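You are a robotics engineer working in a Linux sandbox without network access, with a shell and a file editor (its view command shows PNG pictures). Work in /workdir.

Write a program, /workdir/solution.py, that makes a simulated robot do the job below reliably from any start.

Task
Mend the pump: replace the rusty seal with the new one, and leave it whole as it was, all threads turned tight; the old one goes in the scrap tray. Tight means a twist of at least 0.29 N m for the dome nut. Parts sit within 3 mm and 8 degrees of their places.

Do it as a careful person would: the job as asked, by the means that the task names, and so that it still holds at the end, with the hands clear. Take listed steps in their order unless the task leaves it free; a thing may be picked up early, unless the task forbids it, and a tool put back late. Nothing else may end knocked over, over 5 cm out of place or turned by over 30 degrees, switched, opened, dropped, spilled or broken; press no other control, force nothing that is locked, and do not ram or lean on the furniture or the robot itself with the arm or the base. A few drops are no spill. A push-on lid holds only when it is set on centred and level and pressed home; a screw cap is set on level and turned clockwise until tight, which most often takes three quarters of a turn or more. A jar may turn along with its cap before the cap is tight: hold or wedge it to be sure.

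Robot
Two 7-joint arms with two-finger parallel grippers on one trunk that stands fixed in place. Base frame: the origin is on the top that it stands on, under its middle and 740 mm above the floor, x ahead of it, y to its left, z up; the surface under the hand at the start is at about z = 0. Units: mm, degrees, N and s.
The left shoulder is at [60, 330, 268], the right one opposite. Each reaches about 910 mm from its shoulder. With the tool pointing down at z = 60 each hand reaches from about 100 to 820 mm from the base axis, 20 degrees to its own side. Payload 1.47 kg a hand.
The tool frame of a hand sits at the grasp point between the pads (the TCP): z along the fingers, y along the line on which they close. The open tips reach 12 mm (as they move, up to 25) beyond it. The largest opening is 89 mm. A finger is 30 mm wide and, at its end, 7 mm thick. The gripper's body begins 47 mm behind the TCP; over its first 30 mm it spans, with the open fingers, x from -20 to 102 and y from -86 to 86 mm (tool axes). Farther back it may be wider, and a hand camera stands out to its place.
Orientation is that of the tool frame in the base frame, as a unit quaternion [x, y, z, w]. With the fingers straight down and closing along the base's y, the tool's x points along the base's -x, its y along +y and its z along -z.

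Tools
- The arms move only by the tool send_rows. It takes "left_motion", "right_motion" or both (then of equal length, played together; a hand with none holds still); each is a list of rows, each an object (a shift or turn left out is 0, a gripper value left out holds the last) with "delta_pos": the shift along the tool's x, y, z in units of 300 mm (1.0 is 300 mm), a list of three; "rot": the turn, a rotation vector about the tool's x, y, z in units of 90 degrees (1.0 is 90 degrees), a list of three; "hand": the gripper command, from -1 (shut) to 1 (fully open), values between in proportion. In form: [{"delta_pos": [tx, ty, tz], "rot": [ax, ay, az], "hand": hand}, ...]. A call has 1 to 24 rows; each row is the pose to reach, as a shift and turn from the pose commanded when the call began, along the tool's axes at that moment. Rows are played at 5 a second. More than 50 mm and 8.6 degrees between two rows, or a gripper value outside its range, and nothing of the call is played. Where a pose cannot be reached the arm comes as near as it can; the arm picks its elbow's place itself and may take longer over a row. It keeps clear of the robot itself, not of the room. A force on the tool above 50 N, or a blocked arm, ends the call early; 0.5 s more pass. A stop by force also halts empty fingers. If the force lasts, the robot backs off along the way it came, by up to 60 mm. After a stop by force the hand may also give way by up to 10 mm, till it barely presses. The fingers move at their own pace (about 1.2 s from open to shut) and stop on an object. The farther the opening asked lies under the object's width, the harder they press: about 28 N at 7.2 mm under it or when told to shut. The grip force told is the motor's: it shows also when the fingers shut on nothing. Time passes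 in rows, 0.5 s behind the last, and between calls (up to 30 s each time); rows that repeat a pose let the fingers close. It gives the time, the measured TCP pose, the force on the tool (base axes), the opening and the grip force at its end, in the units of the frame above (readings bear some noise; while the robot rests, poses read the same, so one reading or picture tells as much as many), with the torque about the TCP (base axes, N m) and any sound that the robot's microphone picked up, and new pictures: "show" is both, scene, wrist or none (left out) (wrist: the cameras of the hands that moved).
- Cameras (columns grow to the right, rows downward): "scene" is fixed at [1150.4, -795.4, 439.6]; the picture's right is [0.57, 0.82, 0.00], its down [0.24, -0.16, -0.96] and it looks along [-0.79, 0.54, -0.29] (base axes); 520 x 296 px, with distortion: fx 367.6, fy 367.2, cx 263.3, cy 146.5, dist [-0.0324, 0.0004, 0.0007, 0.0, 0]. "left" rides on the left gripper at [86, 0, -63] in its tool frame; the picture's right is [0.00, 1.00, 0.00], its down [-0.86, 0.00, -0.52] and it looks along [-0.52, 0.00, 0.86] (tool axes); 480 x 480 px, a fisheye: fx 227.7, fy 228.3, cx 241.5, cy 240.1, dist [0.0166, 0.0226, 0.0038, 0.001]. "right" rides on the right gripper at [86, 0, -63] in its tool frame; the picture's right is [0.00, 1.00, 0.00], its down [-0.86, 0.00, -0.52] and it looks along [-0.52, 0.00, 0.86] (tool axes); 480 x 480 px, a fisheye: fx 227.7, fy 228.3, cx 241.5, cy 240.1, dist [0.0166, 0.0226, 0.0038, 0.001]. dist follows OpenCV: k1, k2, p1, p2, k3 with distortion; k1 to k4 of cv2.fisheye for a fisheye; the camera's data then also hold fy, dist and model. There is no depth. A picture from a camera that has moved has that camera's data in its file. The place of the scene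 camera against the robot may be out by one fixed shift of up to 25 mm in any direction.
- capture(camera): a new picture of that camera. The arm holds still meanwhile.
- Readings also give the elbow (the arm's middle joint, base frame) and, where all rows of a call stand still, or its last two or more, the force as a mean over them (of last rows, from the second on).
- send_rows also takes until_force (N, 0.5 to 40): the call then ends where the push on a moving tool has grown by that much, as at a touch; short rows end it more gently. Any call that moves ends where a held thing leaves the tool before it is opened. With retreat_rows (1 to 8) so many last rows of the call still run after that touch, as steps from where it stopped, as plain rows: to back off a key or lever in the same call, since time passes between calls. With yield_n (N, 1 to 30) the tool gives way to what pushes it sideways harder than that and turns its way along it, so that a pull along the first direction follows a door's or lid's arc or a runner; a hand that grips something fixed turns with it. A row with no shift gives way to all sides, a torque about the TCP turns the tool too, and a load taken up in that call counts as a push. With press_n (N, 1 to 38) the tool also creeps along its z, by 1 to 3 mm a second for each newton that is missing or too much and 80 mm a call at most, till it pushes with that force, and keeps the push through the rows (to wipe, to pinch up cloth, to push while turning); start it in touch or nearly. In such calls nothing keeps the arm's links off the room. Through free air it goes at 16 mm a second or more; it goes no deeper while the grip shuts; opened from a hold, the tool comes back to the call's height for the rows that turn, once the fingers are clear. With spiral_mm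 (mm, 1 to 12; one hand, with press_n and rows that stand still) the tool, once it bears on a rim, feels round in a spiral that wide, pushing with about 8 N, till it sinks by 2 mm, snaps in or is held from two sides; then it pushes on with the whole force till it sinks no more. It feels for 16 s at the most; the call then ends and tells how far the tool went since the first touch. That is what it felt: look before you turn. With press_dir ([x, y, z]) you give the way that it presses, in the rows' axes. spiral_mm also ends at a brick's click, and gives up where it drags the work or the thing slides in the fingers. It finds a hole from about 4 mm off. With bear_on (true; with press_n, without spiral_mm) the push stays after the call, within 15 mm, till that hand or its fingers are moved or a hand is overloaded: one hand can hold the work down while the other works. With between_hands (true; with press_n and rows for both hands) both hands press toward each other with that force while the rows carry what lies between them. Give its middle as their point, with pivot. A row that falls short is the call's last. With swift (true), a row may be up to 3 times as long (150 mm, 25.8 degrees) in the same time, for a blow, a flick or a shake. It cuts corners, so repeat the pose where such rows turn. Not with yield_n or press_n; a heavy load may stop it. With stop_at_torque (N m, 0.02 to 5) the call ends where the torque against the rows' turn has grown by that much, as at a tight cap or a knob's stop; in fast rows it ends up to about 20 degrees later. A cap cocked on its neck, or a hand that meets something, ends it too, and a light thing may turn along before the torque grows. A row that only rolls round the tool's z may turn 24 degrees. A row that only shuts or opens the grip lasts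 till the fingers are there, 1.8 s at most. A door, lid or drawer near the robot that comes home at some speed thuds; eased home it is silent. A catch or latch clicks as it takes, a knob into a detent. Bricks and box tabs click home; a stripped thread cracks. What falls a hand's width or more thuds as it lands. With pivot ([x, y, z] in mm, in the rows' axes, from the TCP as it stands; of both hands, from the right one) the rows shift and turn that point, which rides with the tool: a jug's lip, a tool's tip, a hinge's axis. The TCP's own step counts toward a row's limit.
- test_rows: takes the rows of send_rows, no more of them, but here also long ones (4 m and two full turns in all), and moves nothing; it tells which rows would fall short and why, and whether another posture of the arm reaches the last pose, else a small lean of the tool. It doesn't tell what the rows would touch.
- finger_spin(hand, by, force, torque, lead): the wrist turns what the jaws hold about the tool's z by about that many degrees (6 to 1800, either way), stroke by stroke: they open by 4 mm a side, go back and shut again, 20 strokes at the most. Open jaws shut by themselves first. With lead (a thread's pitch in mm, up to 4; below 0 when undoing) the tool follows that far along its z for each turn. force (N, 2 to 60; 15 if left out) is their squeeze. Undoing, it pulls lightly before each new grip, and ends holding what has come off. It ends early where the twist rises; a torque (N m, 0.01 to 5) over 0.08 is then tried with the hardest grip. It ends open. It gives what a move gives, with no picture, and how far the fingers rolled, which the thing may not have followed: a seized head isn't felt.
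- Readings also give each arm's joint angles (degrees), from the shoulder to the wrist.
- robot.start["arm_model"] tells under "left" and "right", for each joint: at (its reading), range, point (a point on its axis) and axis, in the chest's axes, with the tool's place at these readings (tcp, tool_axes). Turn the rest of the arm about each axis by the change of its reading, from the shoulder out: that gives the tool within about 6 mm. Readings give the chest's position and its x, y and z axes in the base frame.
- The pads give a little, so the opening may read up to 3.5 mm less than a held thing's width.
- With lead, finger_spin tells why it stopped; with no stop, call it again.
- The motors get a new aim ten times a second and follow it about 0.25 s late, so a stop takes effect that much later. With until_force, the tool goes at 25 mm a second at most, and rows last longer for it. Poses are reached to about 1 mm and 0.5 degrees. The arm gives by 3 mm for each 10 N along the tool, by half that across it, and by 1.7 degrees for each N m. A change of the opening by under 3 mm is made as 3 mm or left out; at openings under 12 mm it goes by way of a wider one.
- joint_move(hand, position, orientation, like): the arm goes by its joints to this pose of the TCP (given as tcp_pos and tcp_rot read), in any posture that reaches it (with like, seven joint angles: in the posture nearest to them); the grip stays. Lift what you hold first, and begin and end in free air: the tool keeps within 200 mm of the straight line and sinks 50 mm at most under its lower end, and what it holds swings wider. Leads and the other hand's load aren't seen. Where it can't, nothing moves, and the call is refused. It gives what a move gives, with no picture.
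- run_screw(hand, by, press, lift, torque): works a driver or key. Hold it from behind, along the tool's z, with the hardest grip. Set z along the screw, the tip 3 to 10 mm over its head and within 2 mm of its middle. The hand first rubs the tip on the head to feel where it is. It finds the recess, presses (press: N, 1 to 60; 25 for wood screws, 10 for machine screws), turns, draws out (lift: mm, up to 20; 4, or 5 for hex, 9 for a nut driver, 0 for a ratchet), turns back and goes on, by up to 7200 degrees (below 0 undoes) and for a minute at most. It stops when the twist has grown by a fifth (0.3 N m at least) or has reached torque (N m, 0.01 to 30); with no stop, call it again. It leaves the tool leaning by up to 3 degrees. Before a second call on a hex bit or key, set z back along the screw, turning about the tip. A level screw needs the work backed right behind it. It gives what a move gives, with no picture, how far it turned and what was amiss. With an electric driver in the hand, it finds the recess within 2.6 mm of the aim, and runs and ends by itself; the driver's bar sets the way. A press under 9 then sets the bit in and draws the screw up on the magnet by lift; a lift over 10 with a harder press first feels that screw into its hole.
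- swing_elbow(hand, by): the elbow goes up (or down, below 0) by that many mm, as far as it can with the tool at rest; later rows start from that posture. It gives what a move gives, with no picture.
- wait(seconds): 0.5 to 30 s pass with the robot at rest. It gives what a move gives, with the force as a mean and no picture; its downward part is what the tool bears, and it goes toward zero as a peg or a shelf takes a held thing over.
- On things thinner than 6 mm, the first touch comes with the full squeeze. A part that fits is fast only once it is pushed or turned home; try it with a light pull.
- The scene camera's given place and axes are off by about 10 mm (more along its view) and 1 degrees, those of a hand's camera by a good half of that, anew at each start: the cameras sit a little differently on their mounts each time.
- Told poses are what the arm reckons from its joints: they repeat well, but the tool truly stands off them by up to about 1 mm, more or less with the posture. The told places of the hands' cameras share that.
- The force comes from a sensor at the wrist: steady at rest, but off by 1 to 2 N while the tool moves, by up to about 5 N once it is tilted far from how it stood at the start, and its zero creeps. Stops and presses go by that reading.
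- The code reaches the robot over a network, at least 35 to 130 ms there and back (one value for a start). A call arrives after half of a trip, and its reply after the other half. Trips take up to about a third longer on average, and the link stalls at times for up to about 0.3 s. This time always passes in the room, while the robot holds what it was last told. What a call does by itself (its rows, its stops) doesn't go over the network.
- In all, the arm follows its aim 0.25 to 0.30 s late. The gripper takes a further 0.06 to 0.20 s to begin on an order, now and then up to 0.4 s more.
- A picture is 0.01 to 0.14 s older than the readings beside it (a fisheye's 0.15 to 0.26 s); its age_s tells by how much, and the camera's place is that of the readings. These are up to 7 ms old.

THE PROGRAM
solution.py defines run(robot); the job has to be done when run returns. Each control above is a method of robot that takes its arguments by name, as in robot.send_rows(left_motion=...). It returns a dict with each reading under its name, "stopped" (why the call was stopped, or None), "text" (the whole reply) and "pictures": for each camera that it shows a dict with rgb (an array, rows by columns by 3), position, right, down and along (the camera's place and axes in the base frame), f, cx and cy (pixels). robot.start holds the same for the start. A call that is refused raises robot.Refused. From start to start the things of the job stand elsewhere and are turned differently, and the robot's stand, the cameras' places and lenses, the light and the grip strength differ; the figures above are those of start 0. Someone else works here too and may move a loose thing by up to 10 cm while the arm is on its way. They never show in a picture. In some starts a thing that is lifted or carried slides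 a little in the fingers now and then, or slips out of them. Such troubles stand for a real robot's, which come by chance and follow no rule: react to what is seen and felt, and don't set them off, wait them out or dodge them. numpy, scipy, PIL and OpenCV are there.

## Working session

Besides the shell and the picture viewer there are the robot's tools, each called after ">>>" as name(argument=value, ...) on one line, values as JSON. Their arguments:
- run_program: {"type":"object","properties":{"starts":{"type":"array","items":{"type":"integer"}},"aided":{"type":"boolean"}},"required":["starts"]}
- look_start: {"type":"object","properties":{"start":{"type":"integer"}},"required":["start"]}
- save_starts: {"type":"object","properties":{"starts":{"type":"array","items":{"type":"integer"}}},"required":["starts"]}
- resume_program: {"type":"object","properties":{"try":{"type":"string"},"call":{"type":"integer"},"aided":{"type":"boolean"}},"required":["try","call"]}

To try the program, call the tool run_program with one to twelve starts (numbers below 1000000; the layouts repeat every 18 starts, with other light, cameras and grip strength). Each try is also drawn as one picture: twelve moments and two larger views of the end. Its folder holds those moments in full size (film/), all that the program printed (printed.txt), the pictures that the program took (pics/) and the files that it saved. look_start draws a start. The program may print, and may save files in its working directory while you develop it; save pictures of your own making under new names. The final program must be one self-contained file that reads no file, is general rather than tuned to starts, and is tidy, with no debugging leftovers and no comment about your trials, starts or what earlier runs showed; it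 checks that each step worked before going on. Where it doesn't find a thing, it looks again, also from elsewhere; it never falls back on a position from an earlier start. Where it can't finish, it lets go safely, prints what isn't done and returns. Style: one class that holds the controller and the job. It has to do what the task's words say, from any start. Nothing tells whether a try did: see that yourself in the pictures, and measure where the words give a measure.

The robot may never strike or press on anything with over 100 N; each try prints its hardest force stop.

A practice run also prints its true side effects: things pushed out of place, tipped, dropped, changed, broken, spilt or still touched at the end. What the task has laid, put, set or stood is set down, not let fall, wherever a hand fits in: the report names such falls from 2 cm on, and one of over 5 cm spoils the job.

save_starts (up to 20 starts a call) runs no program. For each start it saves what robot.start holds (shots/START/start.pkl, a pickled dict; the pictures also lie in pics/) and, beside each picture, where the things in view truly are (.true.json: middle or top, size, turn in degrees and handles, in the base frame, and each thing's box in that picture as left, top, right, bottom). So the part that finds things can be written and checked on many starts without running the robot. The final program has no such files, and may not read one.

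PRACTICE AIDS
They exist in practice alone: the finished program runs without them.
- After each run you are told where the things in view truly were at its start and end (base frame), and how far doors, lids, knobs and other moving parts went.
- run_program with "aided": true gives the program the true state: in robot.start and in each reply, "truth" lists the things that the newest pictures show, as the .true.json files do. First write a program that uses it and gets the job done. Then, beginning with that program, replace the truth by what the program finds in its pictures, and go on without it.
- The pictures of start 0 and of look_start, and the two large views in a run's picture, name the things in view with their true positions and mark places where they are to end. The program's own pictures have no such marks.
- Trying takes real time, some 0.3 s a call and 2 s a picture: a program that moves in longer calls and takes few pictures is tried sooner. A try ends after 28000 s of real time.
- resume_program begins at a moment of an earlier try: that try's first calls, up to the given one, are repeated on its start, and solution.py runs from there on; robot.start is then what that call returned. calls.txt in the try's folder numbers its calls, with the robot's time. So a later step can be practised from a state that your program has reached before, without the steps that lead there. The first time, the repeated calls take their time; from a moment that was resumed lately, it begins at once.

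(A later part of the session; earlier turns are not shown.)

View /workdir/ov0a.png

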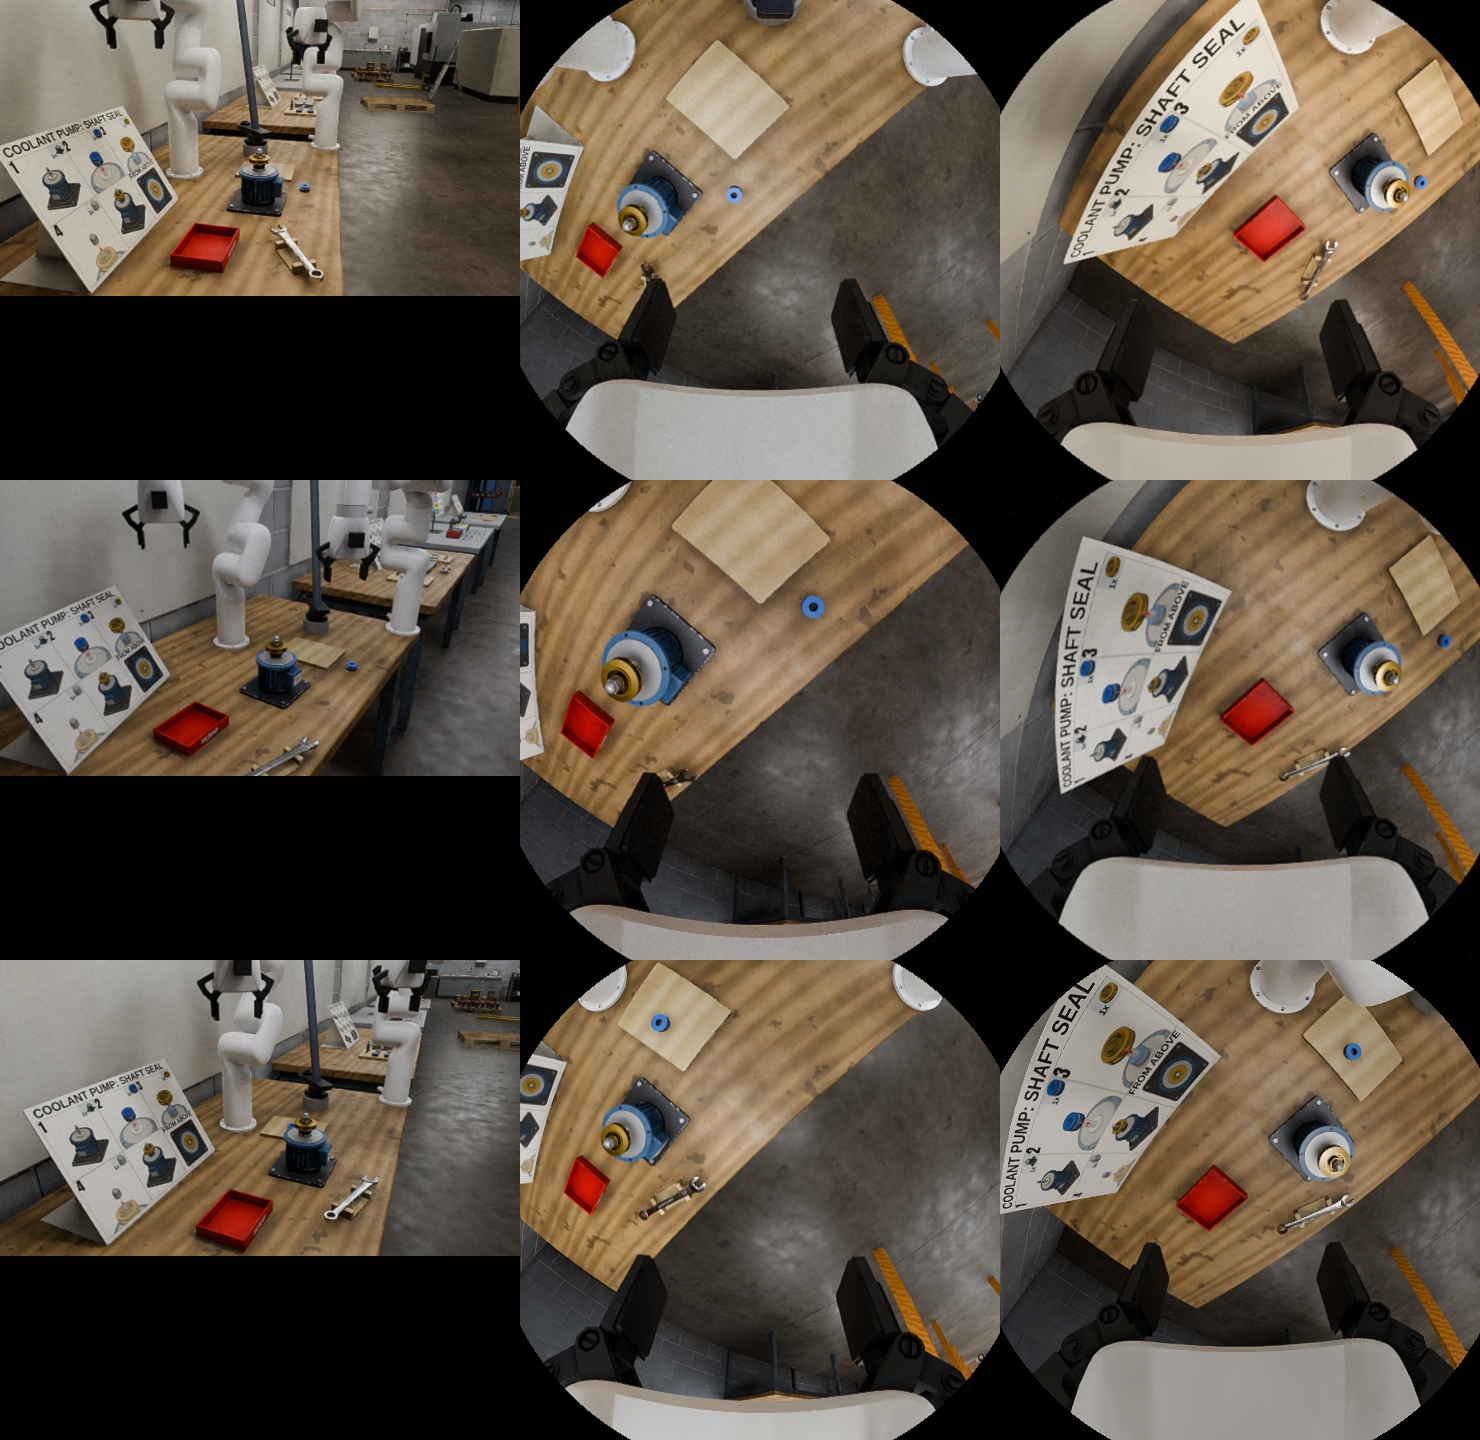

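View /workdir/ov0b.png

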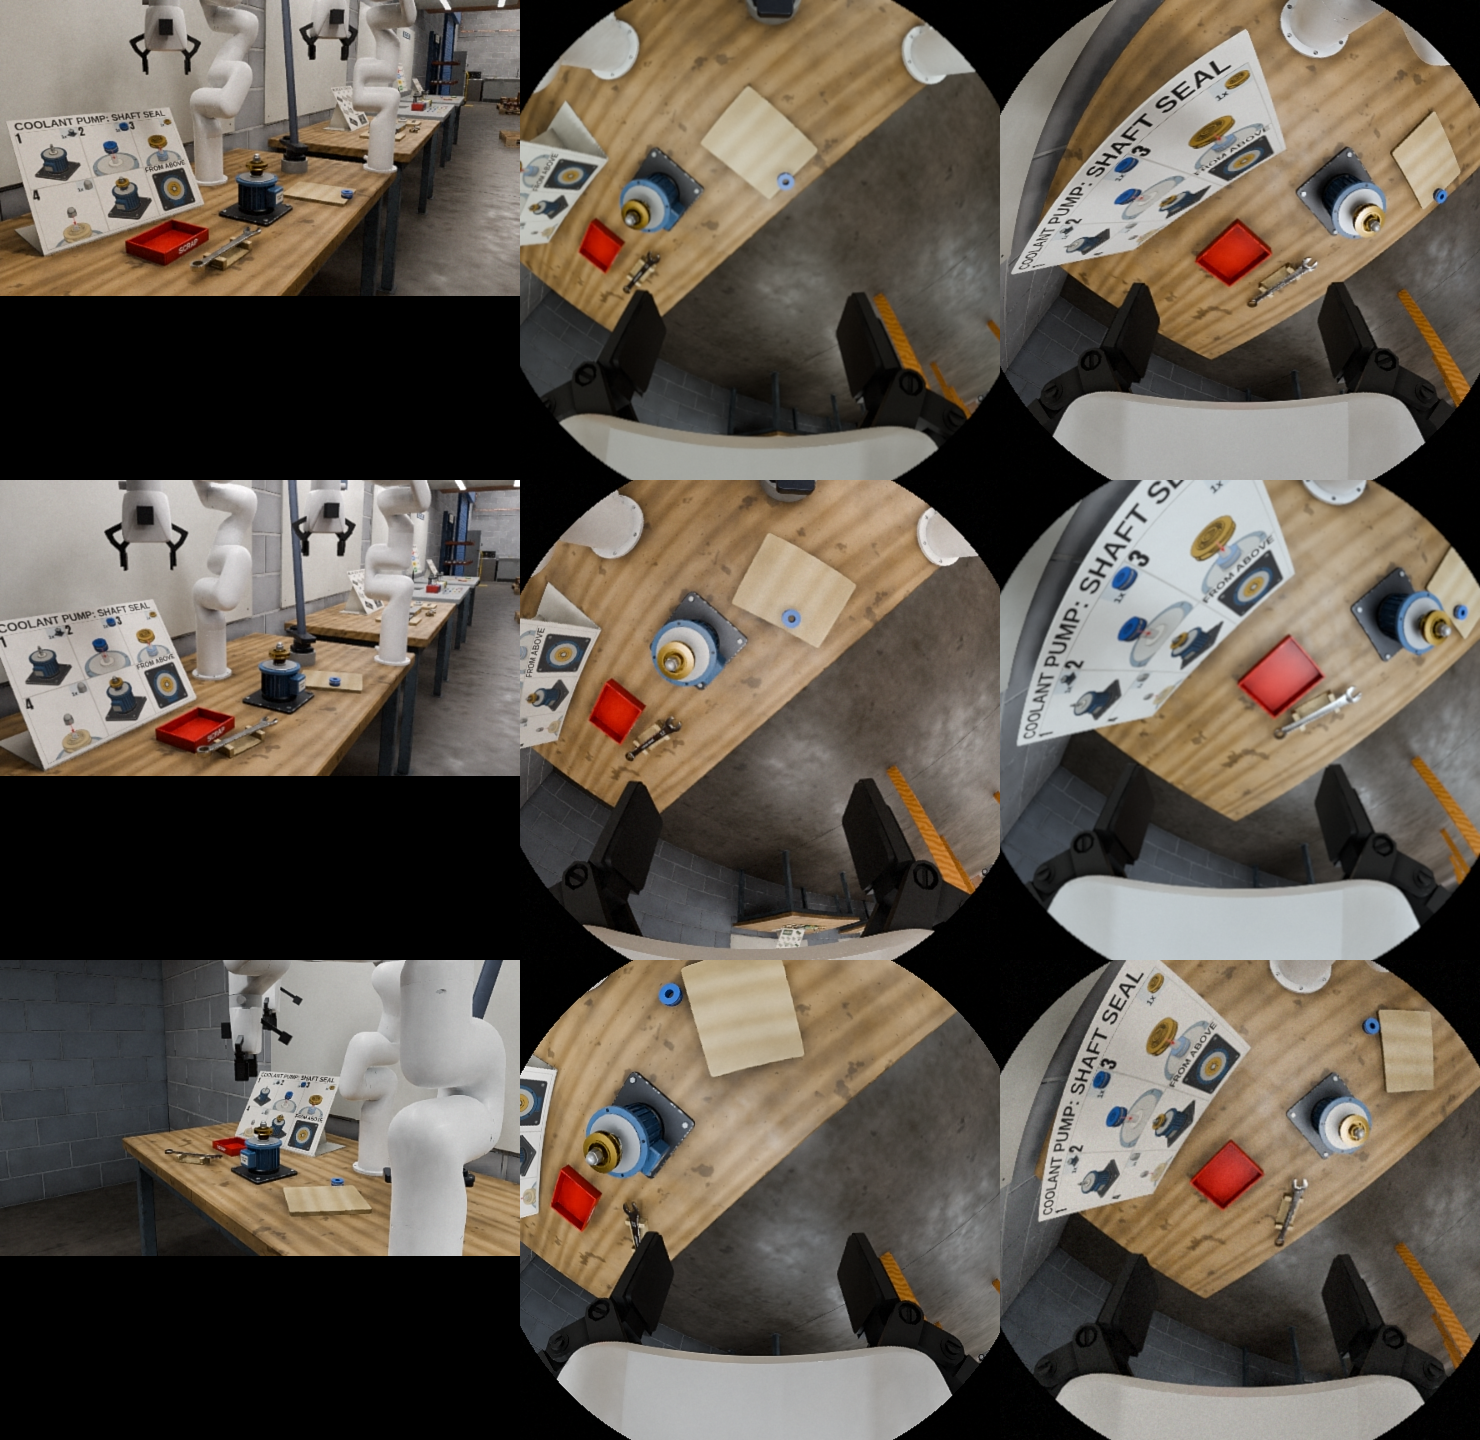

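View /workdir/ov1a.png

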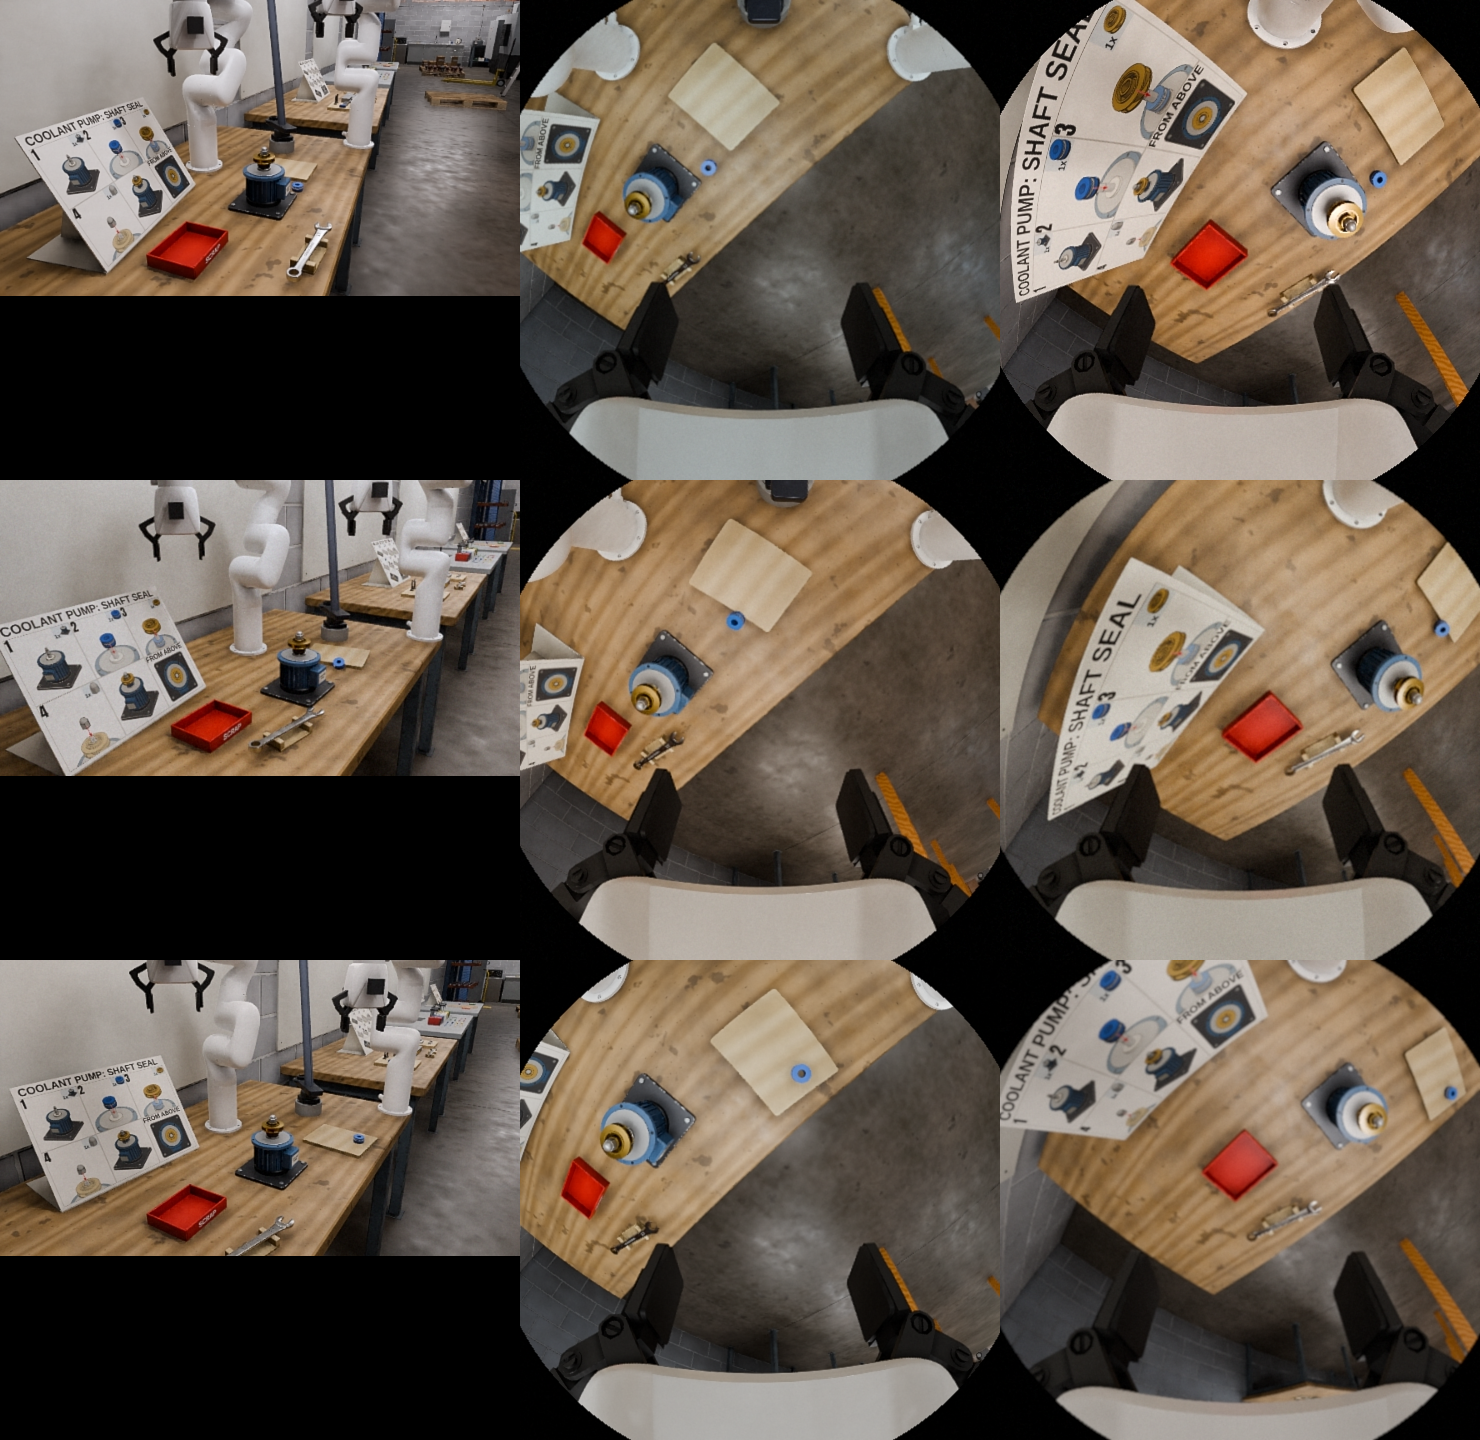

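View /workdir/ov2a.png

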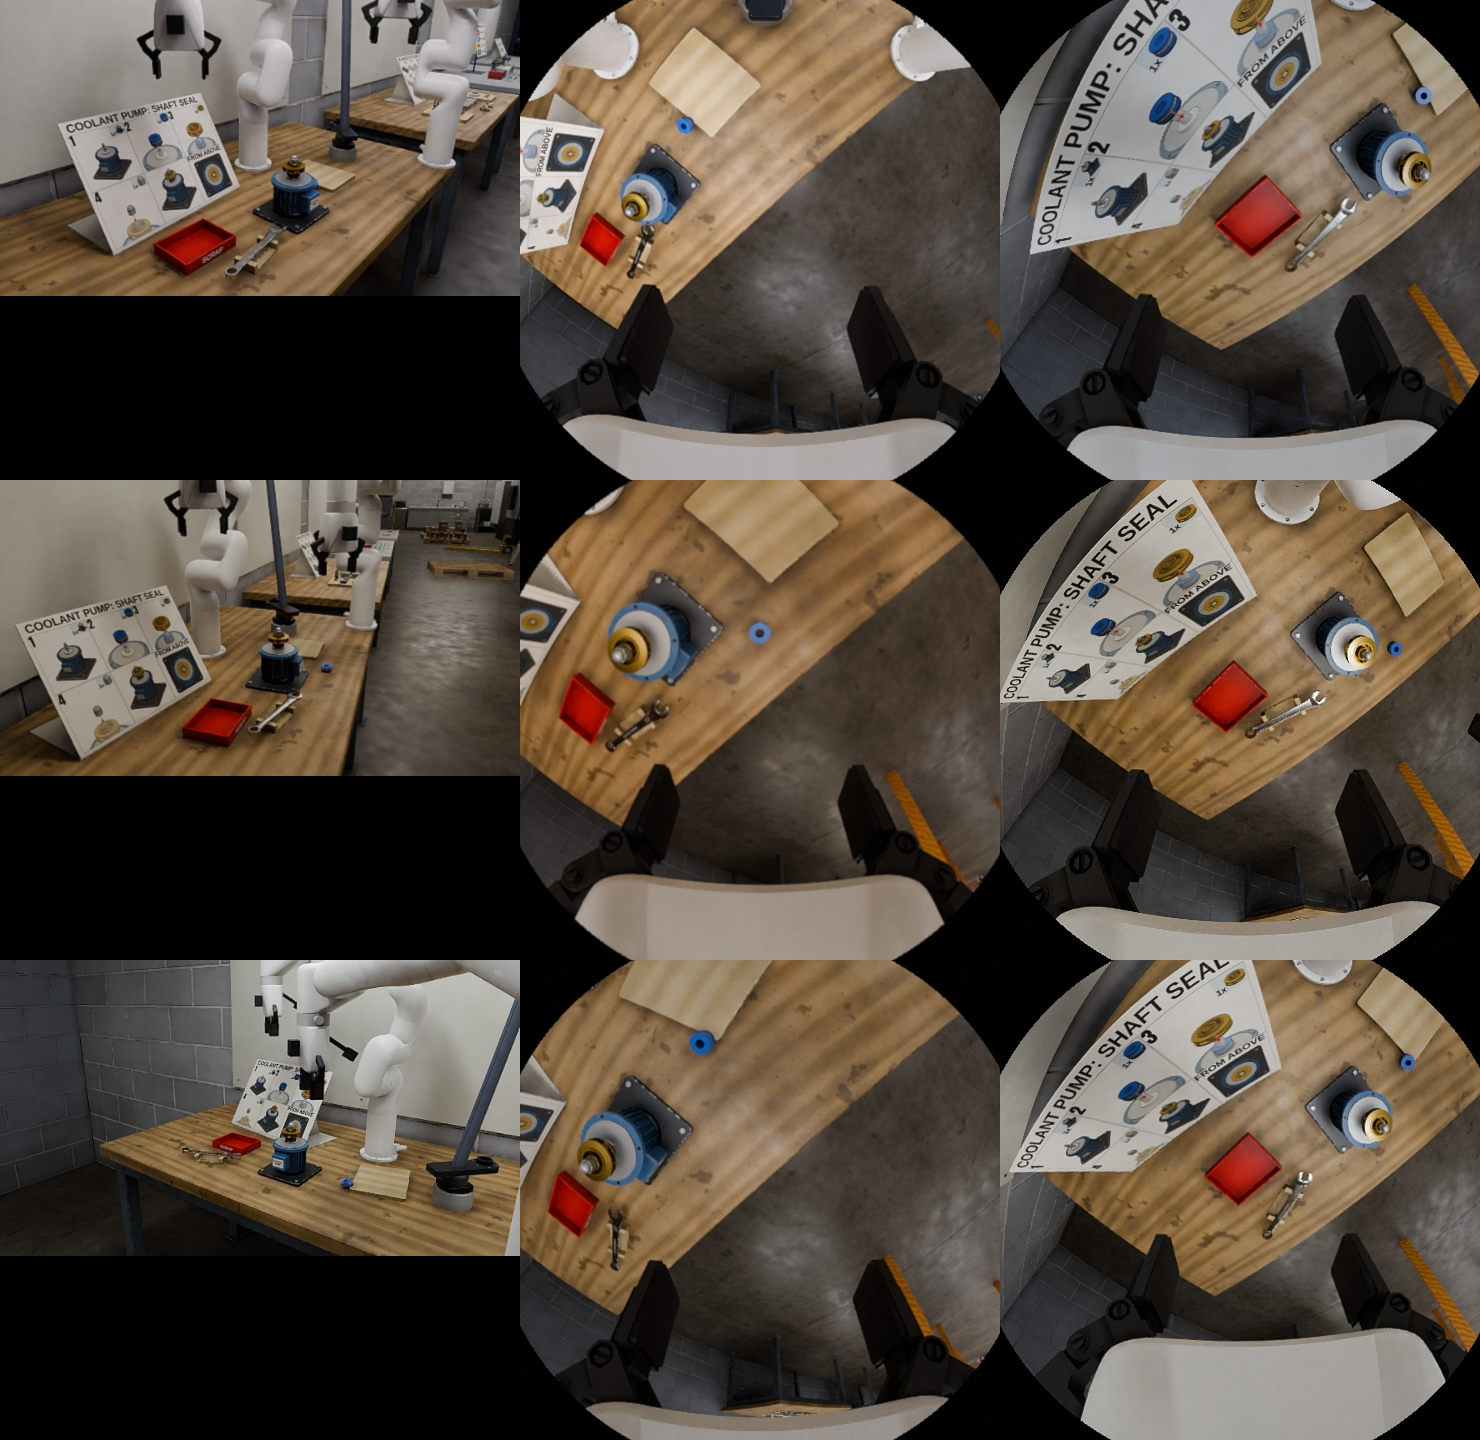

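```bash
cd /workdir; python3 -c "
import pickle,json,numpy as np
from scipy.spatial.transform import Rotation as R
np.set_printoptions(precision=3,suppress=True,linewidth=200)
for s in range(18):
    d=pickle.load(open(f'shots/{s}/start.pkl','rb'))
    for h in ['left','right']:
        p=d['pictures'][h]; Rm=R.from_quat(d[h+'_tcp_rot']).as_matrix()
        print(s,h,Rm.T@(p['position']-d[h+'_tcp_pos']),Rm.T@p['along'],Rm.T@p['right'],p['f'],p['fy'],p['cx'],p['cy'],p['dist'],p['rgb'].shape, d[h+'_joint angles'])
"
```

```text
0 left [ 85.7   0.3 -63.3] [-0.516  0.001  0.857] [-0.     1.    -0.001] 227.7 228.3 241.5 240.1 [0.017 0.023 0.004 0.001] (480, 480, 3) [45.3, -6.3, 7.9, 96.9, 0.9, 89.3, -126.8]
0 right [ 85.976   0.076 -62.172] [-0.516  0.001  0.857] [-0.     1.    -0.001] 227.7 228.3 241.5 240.1 [0.017 0.023 0.004 0.001] (480, 480, 3) [-48.9, -16.3, 9.8, 99.1, 2.8, 96.8, 140.9]
1 left [ 86.2  -0.4 -63. ] [-0.518  0.     0.855] [0.001 1.    0.001] 227.7 228.3 241.5 240.1 [0.017 0.023 0.004 0.001] (480, 480, 3) [50.4, 6.8, 0.3, 94.2, 0.0, 79.0, -129.3]
1 right [ 86.5  -0.2 -62.7] [-0.518 -0.     0.856] [0.002 1.    0.001] 227.7 228.3 241.5 240.1 [0.017 0.023 0.004 0.001] (480, 480, 3) [-59.5, -24.1, 20.1, 108.8, 8.1, 94.0, 139.5]
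2 left [ 86.626  -0.374 -63.028] [-0.517 -0.001  0.856] [0.    1.    0.001] 227.7 228.3 241.5 240.1 [0.017 0.023 0.004 0.001] (480, 480, 3) [40.7, 0.7, 4.2, 85.4, -0.1, 94.1, -135.1]
2 right [ 85.7  -0.2 -60.9] [-0.516 -0.     0.857] [0.001 1.    0.001] 227.7 228.3 241.5 240.1 [0.017 0.023 0.004 0.001] (480, 480, 3) [-54.1, -36.6, 23.6, 115.5, 13.9, 98.5, 147.3]
3 left [ 86.574   0.7   -63.073] [-0.516 -0.002  0.857] [-0.002  1.     0.001] 227.7 228.3 241.5 240.1 [0.017 0.023 0.004 0.001] (480, 480, 3) [32.6, -5.6, 19.6, 91.9, 1.8, 93.4, -127.8]
3 right [ 86.3     0.024 -62.2  ] [-0.517 -0.002  0.856] [-0.002  1.     0.002] 227.7 228.3 241.5 240.1 [0.017 0.023 0.004 0.001] (480, 480, 3) [-52.6, -36.4, 16.8, 123.5, 10.0, 91.8, 141.4]
4 left [ 86.9  -0.4 -63.1] [-0.516 -0.     0.857] [-0.001  1.    -0.001] 227.7 228.3 241.5 240.1 [0.017 0.023 0.004 0.001] (480, 480, 3) [55.1, -0.8, 1.7, 89.9, 0.0, 90.9, -123.2]
4 right [ 86.4     0.024 -62.   ] [-0.515 -0.     0.857] [-0.002  1.    -0.001] 227.7 228.3 241.5 240.1 [0.017 0.023 0.004 0.001] (480, 480, 3) [-63.6, -23.6, 28.7, 113.4, 11.2, 87.8, 142.6]
5 left [ 89.3   0.5 -61.4] [-0.515 -0.     0.857] [0.002 1.    0.001] 227.7 228.3 241.5 240.1 [0.017 0.023 0.004 0.001] (480, 480, 3) [42.6, 2.6, 5.4, 99.4, -0.2, 78.0, -131.9]
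5 right [ 86.451  -0.205 -62.354] [-0.516 -0.     0.857] [0.    1.    0.001] 227.7 228.3 241.5 240.1 [0.017 0.023 0.004 0.001] (480, 480, 3) [-57.1, -21.9, 27.8, 100.1, 9.9, 99.4, 150.5]
6 left [ 86.3   0.7 -62.8] [-0.518  0.001  0.856] [-0.     1.    -0.001] 227.7 228.3 241.5 240.1 [0.017 0.023 0.004 0.001] (480, 480, 3) [46.3, -6.1, 5.4, 87.6, 0.6, 98.5, -128.3]
6 right [ 86.1     0.272 -62.4  ] [-0.518 -0.     0.856] [-0.001  1.    -0.001] 227.7 228.3 241.5 240.1 [0.017 0.023 0.004 0.001] (480, 480, 3) [-52.2, -41.3, 23.0, 127.1, 15.0, 91.8, 145.9]
7 left [ 86.7   0.1 -62.9] [-0.517 -0.001  0.856] [0.001 1.    0.002] 227.7 228.3 241.5 240.1 [0.017 0.023 0.004 0.001] (480, 480, 3) [54.4, -3.1, 0.9, 91.7, 0.0, 91.4, -124.7]
7 right [ 86.1   0.1 -62.4] [-0.517 -0.001  0.856] [0.001 1.    0.002] 227.7 228.3 241.5 240.1 [0.017 0.023 0.004 0.001] (480, 480, 3) [-55.8, -25.2, 16.3, 119.0, 6.9, 85.4, 138.4]
8 left [ 86.4  -0.8 -62.6] [-0.518 -0.002  0.856] [-0.001  1.     0.001] 227.7 228.3 241.5 240.1 [0.017 0.023 0.004 0.001] (480, 480, 3) [40.8, 1.2, 5.6, 90.6, -0.1, 88.1, -133.6]
8 right [ 86.224  -0.076 -62.128] [-0.518 -0.003  0.855] [-0.001  1.     0.002] 227.7 228.3 241.5 240.1 [0.017 0.023 0.004 0.001] (480, 480, 3) [-59.1, -16.9, 29.1, 96.1, 8.2, 98.7, 150.2]
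9 left [ 85.8   0.4 -62.6] [-0.518 -0.001  0.856] [-0.001  1.     0.001] 227.7 228.3 241.5 240.1 [0.017 0.023 0.004 0.001] (480, 480, 3) [33.6, 1.6, 12.5, 86.5, -0.3, 92.0, -133.8]
9 right [ 86.   -0.1 -62.3] [-0.517  0.     0.856] [ 0.  1. -0.] 227.7 228.3 241.5 240.1 [0.017 0.023 0.004 0.001] (480, 480, 3) [-58.2, -16.0, 30.1, 103.9, 7.9, 90.0, 150.9]
10 left [ 86.    0.3 -62.9] [-0.516  0.001  0.856] [ 0.001  1.    -0.   ] 227.7 228.3 241.5 240.1 [0.017 0.023 0.004 0.001] (480, 480, 3) [45.4, 6.9, 5.6, 89.5, -0.7, 83.6, -129.0]
10 right [ 86.001   0.253 -62.599] [-0.517 -0.     0.856] [-0.  1.  0.] 227.7 228.3 241.5 240.1 [0.017 0.023 0.004 0.001] (480, 480, 3) [-53.7, -23.7, 14.1, 115.6, 5.7, 87.4, 139.1]
11 left [ 85.674   0.3   -63.171] [-0.516 -0.002  0.856] [-0.     1.     0.002] 227.7 228.3 241.5 240.1 [0.017 0.023 0.004 0.001] (480, 480, 3) [47.1, 4.4, 2.1, 97.2, -0.2, 78.4, -130.8]
11 right [ 85.522   0.1   -60.929] [-0.518 -0.001  0.855] [-0.     1.     0.001] 227.7 228.3 241.5 240.1 [0.017 0.023 0.004 0.001] (480, 480, 3) [-54.1, -40.2, 19.5, 120.8, 12.5, 97.7, 142.7]
12 left [ 86.026  -0.8   -62.728] [-0.517  0.002  0.856] [ 0.001  1.    -0.002] 227.7 228.3 241.5 240.1 [0.017 0.023 0.004 0.001] (480, 480, 3) [45.8, -6.5, 5.7, 88.9, 0.7, 97.6, -128.5]
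12 right [ 86.324  -0.1   -62.127] [-0.518  0.     0.856] [-0.  1. -0.] 227.7 228.3 241.5 240.1 [0.017 0.023 0.004 0.001] (480, 480, 3) [-64.9, -16.8, 32.5, 108.2, 8.9, 86.1, 145.9]
13 left [ 85.5  -0.5 -63. ] [-0.517  0.001  0.856] [0.003 1.    0.   ] 227.7 228.3 241.5 240.1 [0.017 0.023 0.004 0.001] (480, 480, 3) [43.0, 4.5, 6.5, 97.1, -0.5, 78.4, -130.3]
13 right [ 86.224  -0.172 -62.028] [-0.517  0.001  0.856] [ 0.002  1.    -0.   ] 227.7 228.3 241.5 240.1 [0.017 0.023 0.004 0.001] (480, 480, 3) [-57.1, -33.9, 25.3, 109.6, 14.1, 101.4, 147.3]
14 left [ 86.726   0.3   -63.027] [-0.518 -0.     0.855] [-0.001  1.    -0.   ] 227.7 228.3 241.5 240.1 [0.017 0.023 0.004 0.001] (480, 480, 3) [42.4, 1.7, 5.1, 100.4, -0.1, 77.9, -132.5]
14 right [ 86.175   0.148 -62.273] [-0.517 -0.     0.856] [-0.001  1.    -0.   ] 227.7 228.3 241.5 240.1 [0.017 0.023 0.004 0.001] (480, 480, 3) [-60.1, -19.4, 28.9, 102.6, 9.2, 94.4, 148.0]
15 left [ 86.3   0.4 -63.2] [-0.517  0.     0.856] [0.001 1.    0.   ] 227.7 228.3 241.5 240.1 [0.017 0.023 0.004 0.001] (480, 480, 3) [41.9, 1.6, 5.5, 100.5, -0.2, 77.9, -132.5]
15 right [ 86.225   0.2   -62.528] [-0.518 -0.     0.855] [0.001 1.    0.001] 227.7 228.3 241.5 240.1 [0.017 0.023 0.004 0.001] (480, 480, 3) [-53.7, -24.3, 27.9, 104.0, 11.2, 97.7, 153.5]
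16 left [ 86.102   0.728 -62.8  ] [-0.517 -0.     0.856] [0.001 1.    0.001] 227.7 228.3 241.5 240.1 [0.017 0.023 0.004 0.001] (480, 480, 3) [33.9, 0.4, 11.2, 86.3, -0.1, 93.3, -135.1]
16 right [ 86.2    0.22 -62.2 ] [-0.516 -0.002  0.857] [-0.001  1.     0.001] 227.7 228.3 241.5 240.1 [0.017 0.023 0.004 0.001] (480, 480, 3) [-55.2, -32.0, 27.2, 110.8, 14.0, 98.0, 150.2]
17 left [ 86.6   0.4 -62.9] [-0.518 -0.002  0.855] [-0.002  1.     0.001] 227.7 228.3 241.5 240.1 [0.017 0.023 0.004 0.001] (480, 480, 3) [40.1, 2.6, 6.0, 82.3, -0.2, 95.1, -133.9]
17 right [ 86.3   0.1 -62.3] [-0.517 -0.002  0.856] [-0.002  1.     0.001] 227.7 228.3 241.5 240.1 [0.017 0.023 0.004 0.001] (480, 480, 3) [-52.6, -37.7, 17.0, 115.6, 10.5, 100.6, 143.0]
```

```bash
cd /workdir; cat > geo.py <<'E'
import numpy as np, cv2, pickle, json
from scipy.spatial.transform import Rotation as R
def project(p,P):
    P=np.atleast_2d(P).astype(float)-p['position']
    c=np.stack([P@p['right'],P@p['down'],P@p['along']],-1)
    if p['model']=='fisheye':
        r=np.hypot(c[...,0],c[...,1]); th=np.arctan2(r,c[...,2]); k=p['dist']
        d=th*(1+k[0]*th**2+k[1]*th**4+k[2]*th**6+k[3]*th**8)
        s=d/np.maximum(r,1e-9)
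        return np.stack([p['f']*c[...,0]*s+p['cx'],p['fy']*c[...,1]*s+p['cy']],-1)
    x=c[...,0]/c[...,2];y=c[...,1]/c[...,2];r2=x*x+y*y;k=p['dist']
    g=1+k[0]*r2+k[1]*r2**2+k[4]*r2**3
    return np.stack([p['f']*(x*g+2*k[2]*x*y+k[3]*(r2+2*x*x))+p['cx'],p['fy']*(y*g+k[2]*(r2+2*y*y)+2*k[3]*x*y)+p['cy']],-1)
def plane_view(p,o,u,v,w,h,res,interp=cv2.INTER_CUBIC):
    a=(np.arange(int(w*res))+.5)/res-w/2; b=(np.arange(int(h*res))+.5)/res-h/2
    A,B=np.meshgrid(a,b)
    P=np.array(o,float)+A[...,None]*np.array(u,float)+B[...,None]*np.array(v,float)
    uv=project(p,P.reshape(-1,3)).reshape(*A.shape,2).astype(np.float32)
    return cv2.remap(p['rgb'],uv[...,0],uv[...,1],interp)
def start(s): return pickle.load(open(f'/workdir/shots/{s}/start.pkl','rb'))
def truth(s):
    T={}
    for c in ['scene','left','right']:
        for t in json.load(open(f'/workdir/shots/{s}/pics/000_{c}.true.json'))['things']: T[t['name']]=t
    return T
def save(n,im): cv2.imwrite(n,np.ascontiguousarray(im[...,::-1]) if im.ndim==3 else im)
E
python3 -c "
from geo import *
for s in [7,12,14]: print(truth(s)['new seal'])
d=start(6);t=truth(6)['leaflet']
y=np.radians(t['yaw']);u=np.array([np.cos(y),np.sin(y),0]);n=np.array([np.sin(y),-np.cos(y),0])
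v=n*np.sin(np.radians(28))-np.array([0,0,1])*np.cos(np.radians(28))
save('tmp.png',plane_view(d['pictures']['right'],np.array(t['centre'])+n*25,u,v,480,360,3))
"
```

```text
{'name': 'new seal', 'centre': [276.0, -90.0, 15.0], 'size': [33.0, 33.0, 18.0], 'yaw': -29.0, 'tilt': 27, 'foot_top_z': [-1.0, 32.0], 'box': [431, 137, 452, 159]}
{'name': 'new seal', 'centre': [252.0, -164.0, 15.0], 'size': [33.0, 33.0, 18.0], 'yaw': -161.0, 'tilt': 26, 'foot_top_z': [-3.0, 33.0], 'box': [410, 82, 436, 109]}
{'name': 'new seal', 'centre': [252.0, -117.0, 16.0], 'size': [33.0, 33.0, 18.0], 'yaw': -22.0, 'tilt': 30, 'foot_top_z': [-1.0, 33.0], 'box': [396, 90, 418, 113]}
```

View /workdir/tmp.png

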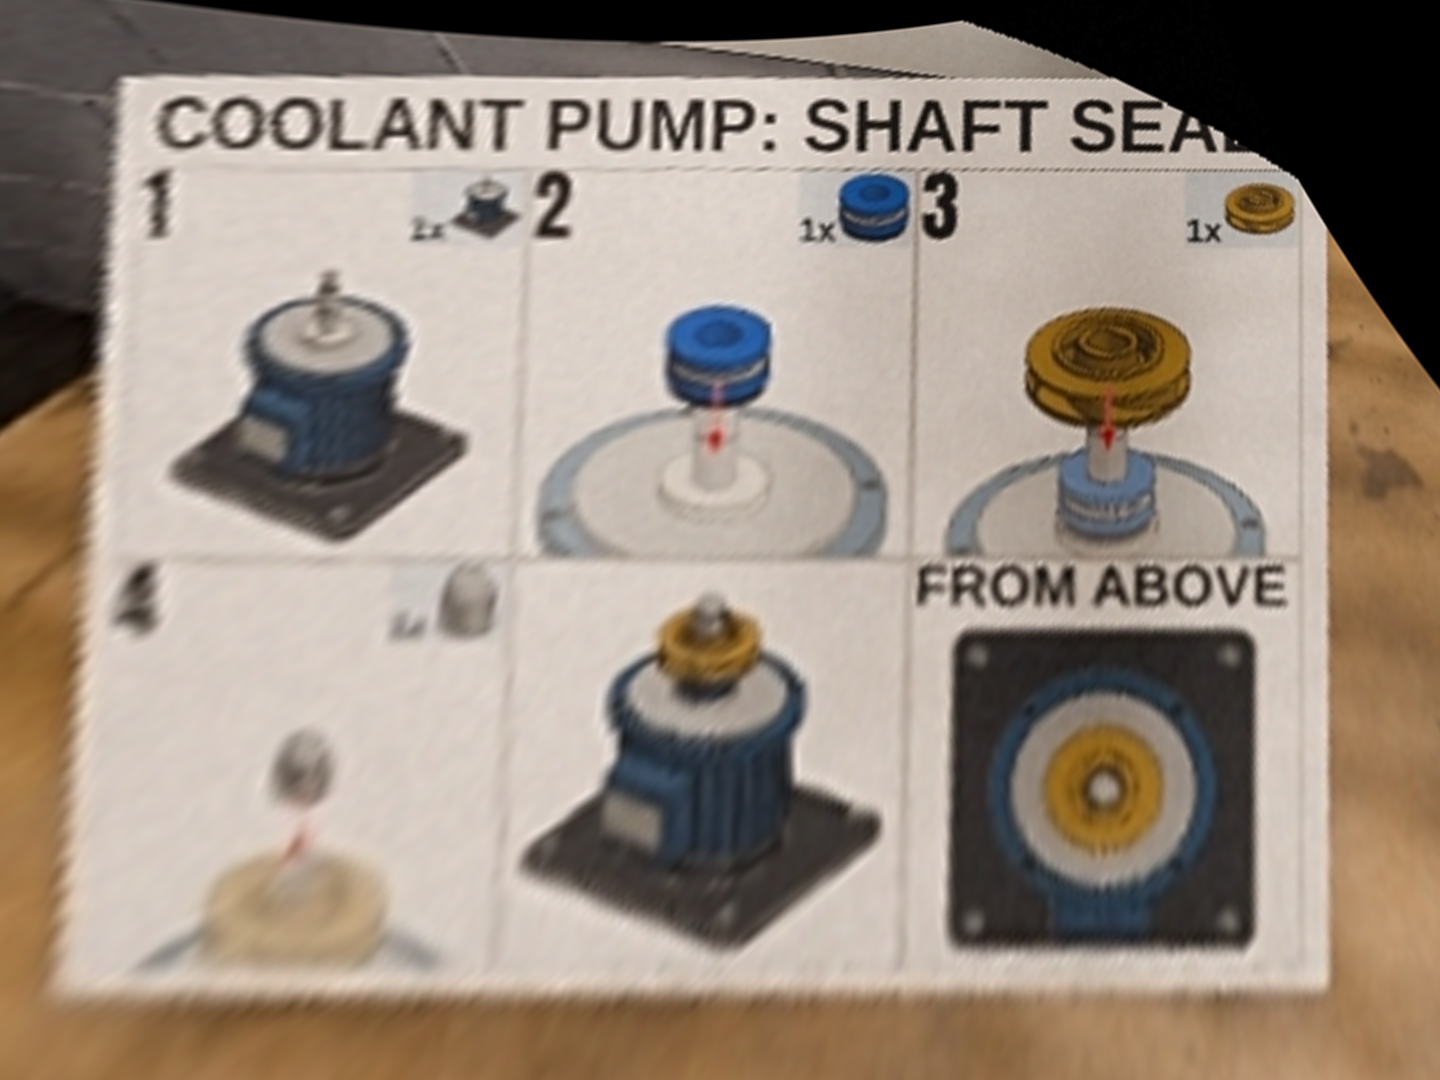

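```bash
cd /workdir; mkdir -p dev; cat > dev/base.py <<'E'
import numpy as np, pickle, time
from scipy.spatial.transform import Rotation as Rot
np.set_printoptions(precision=2,suppress=True,linewidth=200)
DOWN=np.diag([-1.,1,-1])
def down(yaw): return Rot.from_euler('z',yaw,degrees=True).as_matrix()@DOWN
class Dev:
    def __init__(s,robot):
        s.r=robot; s.last=robot.start; s.cmd={}; s.log=[]; s.truth={}
        s.take(robot.start,'start',True)
        for h in('left','right'): s.cmd[h]=s.pose(h)
    def pose(s,h): return np.array(s.last[h+'_tcp_pos'],float),Rot.from_quat(s.last[h+'_tcp_rot']).as_matrix()
    def take(s,o,tag,full=False):
        if 'left_tcp_pos' in o: s.last=o
        s.log.append((tag,o))
        tr=o.get('truth')
        if tr:
            for t in (tr['things'] if isinstance(tr,dict) and 'things' in tr else tr): s.truth[t['name']]=t
        if full: print('##',tag,'\n',o.get('text'))
        return o
    def brief(s,h,tag):
        o=s.last
        print(tag,'t',o['t'],'p',o[h+'_tcp_pos'],'cmd',s.cmd[h][0],'F',o[h+'_force'],'T',o[h+'_ft_torque'],'w',o[h+'_gripper_width'],o[h+'_gripper_force'],'j',o[h+'_joint angles'],'stop',o['stopped'])
    def move(s,h,p=None,R=None,grip=None,step=45,turn=8,tag='',hold=0,full=False,**kw):
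        p0,R0=s.cmd[h]
        p=p0 if p is None else np.array(p,float); R=R0 if R is None else R
        rv=Rot.from_matrix(R0.T@R).as_rotvec(degrees=True)
        n=max(1,int(np.ceil(max(np.linalg.norm(p-p0)/step,np.linalg.norm(rv)/turn))))
        path=[(p0+(p-p0)*k/n,R0@Rot.from_rotvec(rv*k/n,degrees=True).as_matrix()) for k in range(1,n+1)]
        path+=[path[-1]]*hold
        return s.play(h,path,grip,tag,full,**kw)
    def play(s,h,path,grip=None,tag='',full=False,**kw):
        for i in range(0,len(path),20):
            p0,R0=s.cmd[h]; rows=[]
            for q,Q in path[i:i+20]:
                row={'delta_pos':(R0.T@(q-p0)/300).tolist(),'rot':(Rot.from_matrix(R0.T@Q).as_rotvec(degrees=True)/90).tolist()}
                if grip is not None: row['hand']=float(np.clip(grip/44.5-1,-1,1))
                rows.append(row)
            o=s.take(s.r.send_rows(**{h+'_motion':rows},**kw),tag,full)
            s.cmd[h]=(q,Q)
            if o['stopped'] or 'press_n' in kw or 'yield_n' in kw: s.cmd[h]=s.pose(h)
            if o['stopped']: break
        s.brief(h,tag)
        return o
    def shot(s,c,tag=''):
        return s.take(s.r.capture(camera=c),'shot '+tag)
    def spin(s,h,**kw):
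        o=s.take(s.r.finger_spin(hand=h,**kw),'spin %s'%kw,True); s.cmd[h]=s.pose(h); return o
    def dump(s): pickle.dump(s.log,open('log.pkl','wb'))
def run(robot):
    d=Dev(robot)
    try: exp(d)
    finally: d.dump()
E
cat > dev/e1.py <<'E'
def exp(d):
    print(d.r.start.get('truth'))
    print([a for a in dir(d.r) if not a.startswith('_')])
    c=np.array(d.truth['dome nut']['centre'],float)
    d.move('left',[250,200,390],tag='left away')
    h='right'
    d.move(h,[c[0],c[1],400],down(0),tag='above')
    d.move(h,[c[0],c[1],200],down(0),tag='above')
    o=d.shot(h); print(o.keys(), o['text'])
    d.move(h,[c[0],c[1],200],down(90),tag='yaw90'); d.shot(h)
    d.move(h,[c[0],c[1],200],down(135),tag='yaw135'); d.shot(h)
    d.move(h,[c[0],c[1],160],down(135),tag='low'); d.shot(h)
    d.move(h,[c[0],c[1],156],down(135),tag='low',grip=30,hold=5); d.shot(h)
    d.move(h,grip=0,hold=5,tag='shut',full=True); d.shot(h)
    d.spin(h,by=-360,force=30,torque=1.0,lead=-1.5); d.shot(h)
E
cat dev/base.py dev/e1.py > solution.py
```

```text
(no output)
```

>>> run_program(starts=[0], aided=true)

```text
start 0: the program ran to its end; ended at 38 s after 16 calls; force stops 0; side effects: pump impeller is still touched; picture: runs/002_start0/film.png
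truly, at the start (base frame, mm): new seal middle [390.0, -75.0, 9.0], turned -23.0 degrees; impeller middle [389.0, -247.0, 133.0], turned 135.0 degrees; dome nut middle [389.0, -247.0, 152.0], turned 135.0 degrees; rusty seal middle [389.0, -247.0, 115.0], turned 135.0 degrees; scrap tray top [537.0, -481.0, 4.0], turned 135.0 degrees; leaflet middle [340.0, -646.0, 133.0], turned 136.0 degrees; spares board middle [198.0, -85.0, 6.0], turned 135.0 degrees; coolant pump middle [389.0, -247.0, 76.0], turned 135.0 degrees
truly, at the end (base frame, mm): new seal middle [390.0, -75.0, 9.0], turned -23.0 degrees; impeller middle [389.0, -247.0, 133.0], turned 135.0 degrees; dome nut middle [389.0, -247.0, 152.0], turned 135.0 degrees; rusty seal middle [389.0, -247.0, 115.0], turned 135.0 degrees; scrap tray top [537.0, -481.0, 4.0], turned 135.0 degrees; coolant pump middle [389.0, -247.0, 76.0], turned 135.0 degrees; spares board middle [198.0, -85.0, 6.0], turned 135.0 degrees; pump spanner middle [665.0, -340.0, 25.0], turned 166.0 degrees; scrap tray middle [537.0, -481.0, 14.0], turned 135.0 degrees; spanner rest middle [665.0, -340.0, 11.0], turned 166.0 degrees; leaflet middle [340.0, -646.0, 133.0], turned 136.0 degrees
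1, 0.04, 0.0] w 88.9 0.1 j [-30.3, -31.6, 40.4, 144.0, 22.3, 62.9, 84.9] stop None
yaw135 t 10.8 p [388.7, -246.7, 199.8] cmd [ 389. -247.  200.] F [0.0, 0.0, 0.0] T [-0.01, 0.0, -0.01] w 88.9 0.0 j [-21.6, -28.6, 33.0, 144.4, 17.1, 61.1, 44.8] stop None
low t 11.7 p [388.4, -247.6, 160.1] cmd [ 389. -247.  160.] F [0.1, -0.1, -0.3] T [0.0, 0.02, -0.01] w 88.9 0.0 j [-21.8, -24.7, 35.1, 148.6, 17.2, 53.3, 45.4] stop None
low t 13.6 p [389.1, -246.6, 156.3] cmd [ 389. -247.  156.] F [2.0, 2.1, 0.1] T [-0.01, -0.11, -0.04] w 56.2 28.3 j [-21.8, -24.3, 35.4, 149.0, 17.3, 52.3, 45.5] stop None
## shut 
 t: 15.5
left_tcp_pos: [250.1, 199.5, 389.8]
left_tcp_rot: [0.0, 1.0, 0.0, 0.0]
left_force: [0.3, 0.3, -0.2]
left_mean force: [0.36, 0.01, -0.1]
left_ft_torque: [-0.04, 0.04, 0.0]
left_gripper_width: 88.9
left_gripper_force: 0.1
left_joint angles: [41.3, -45.9, -3.6, 127.3, -2.6, 98.5, -141.6]
left_elbow: [-68.2, 447.0, 510.1]
right_tcp_pos: [389.0, -246.6, 156.2]
right_tcp_rot: [0.924, -0.384, 0.002, 0.0]
right_force: [2.5, 2.6, 0.0]
right_mean force: [2.39, 2.32, 0.19]
right_ft_torque: [0.02, -0.23, -0.03]
right_gripper_width: 56.2
right_gripper_force: 27.3
right_joint angles: [-21.7, -24.3, 35.3, 149.0, 17.3, 52.2, 45.5]
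right_elbow: [-4.1, -272.1, 553.0]
right joints allow a turn about the tool's z of: [160.0, -240.0]
chest position: [0.2, 0.0, 268.1]
chest axes: [[1.0, 0.0, 0.0], [0.0, 1.0, 0.0], [0.0, 0.0, 1.0]]
shut t 15.5 p [389.0, -246.6, 156.2] cmd [ 389. -247.  156.] F [2.5, 2.6, 0.0] T [0.02, -0.23, -0.03] w 56.2 27.3 j [-21.7, -24.3, 35.3, 149.0, 17.3, 52.2, 45.5] stop None
## spin {'by': -360, 'force': 30, 'torque': 1.0, 'lead': -1.5} 
 t: 38.0
left_tcp_pos: [250.1, 199.5, 389.8]
left_tcp_rot: [0.0, 1.0, 0.0, 0.0]
left_force: [0.5, -0.1, 0.1]
left_mean force: [0.37, 0.03, -0.08]
left_ft_torque: [0.01, 0.08, 0.0]
left_gripper_width: 88.9
left_gripper_force: 0.0
left_joint angles: [41.3, -45.9, -3.6, 127.3, -2.6, 98.5, -141.6]
left_elbow: [-68.2, 447.0, 510.1]
right_tcp_pos: [389.7, -246.2, 163.5]
right_tcp_rot: [0.683, 0.73, 0.001, 0.001]
right_force: [0.8, 0.3, 0.1]
right_mean force: [1.38, 0.73, 0.26]
right_ft_torque: [-0.03, 0.03, 0.01]
right_gripper_width: 21.8
right_gripper_force: 27.9
right_joint angles: [5.4, -20.8, 8.7, 148.8, 3.9, 51.7, -82.7]
right_elbow: [4.0, -327.0, 560.0]
chest position: [0.2, 0.0, 268.1]
chest axes: [[1.0, 0.0, 0.0], [0.0, 1.0, 0.0], [0.0, 0.0, 1.0]]
fingers rolled: -174.0
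strokes: 2
stopped: the grip shut on nothing
```

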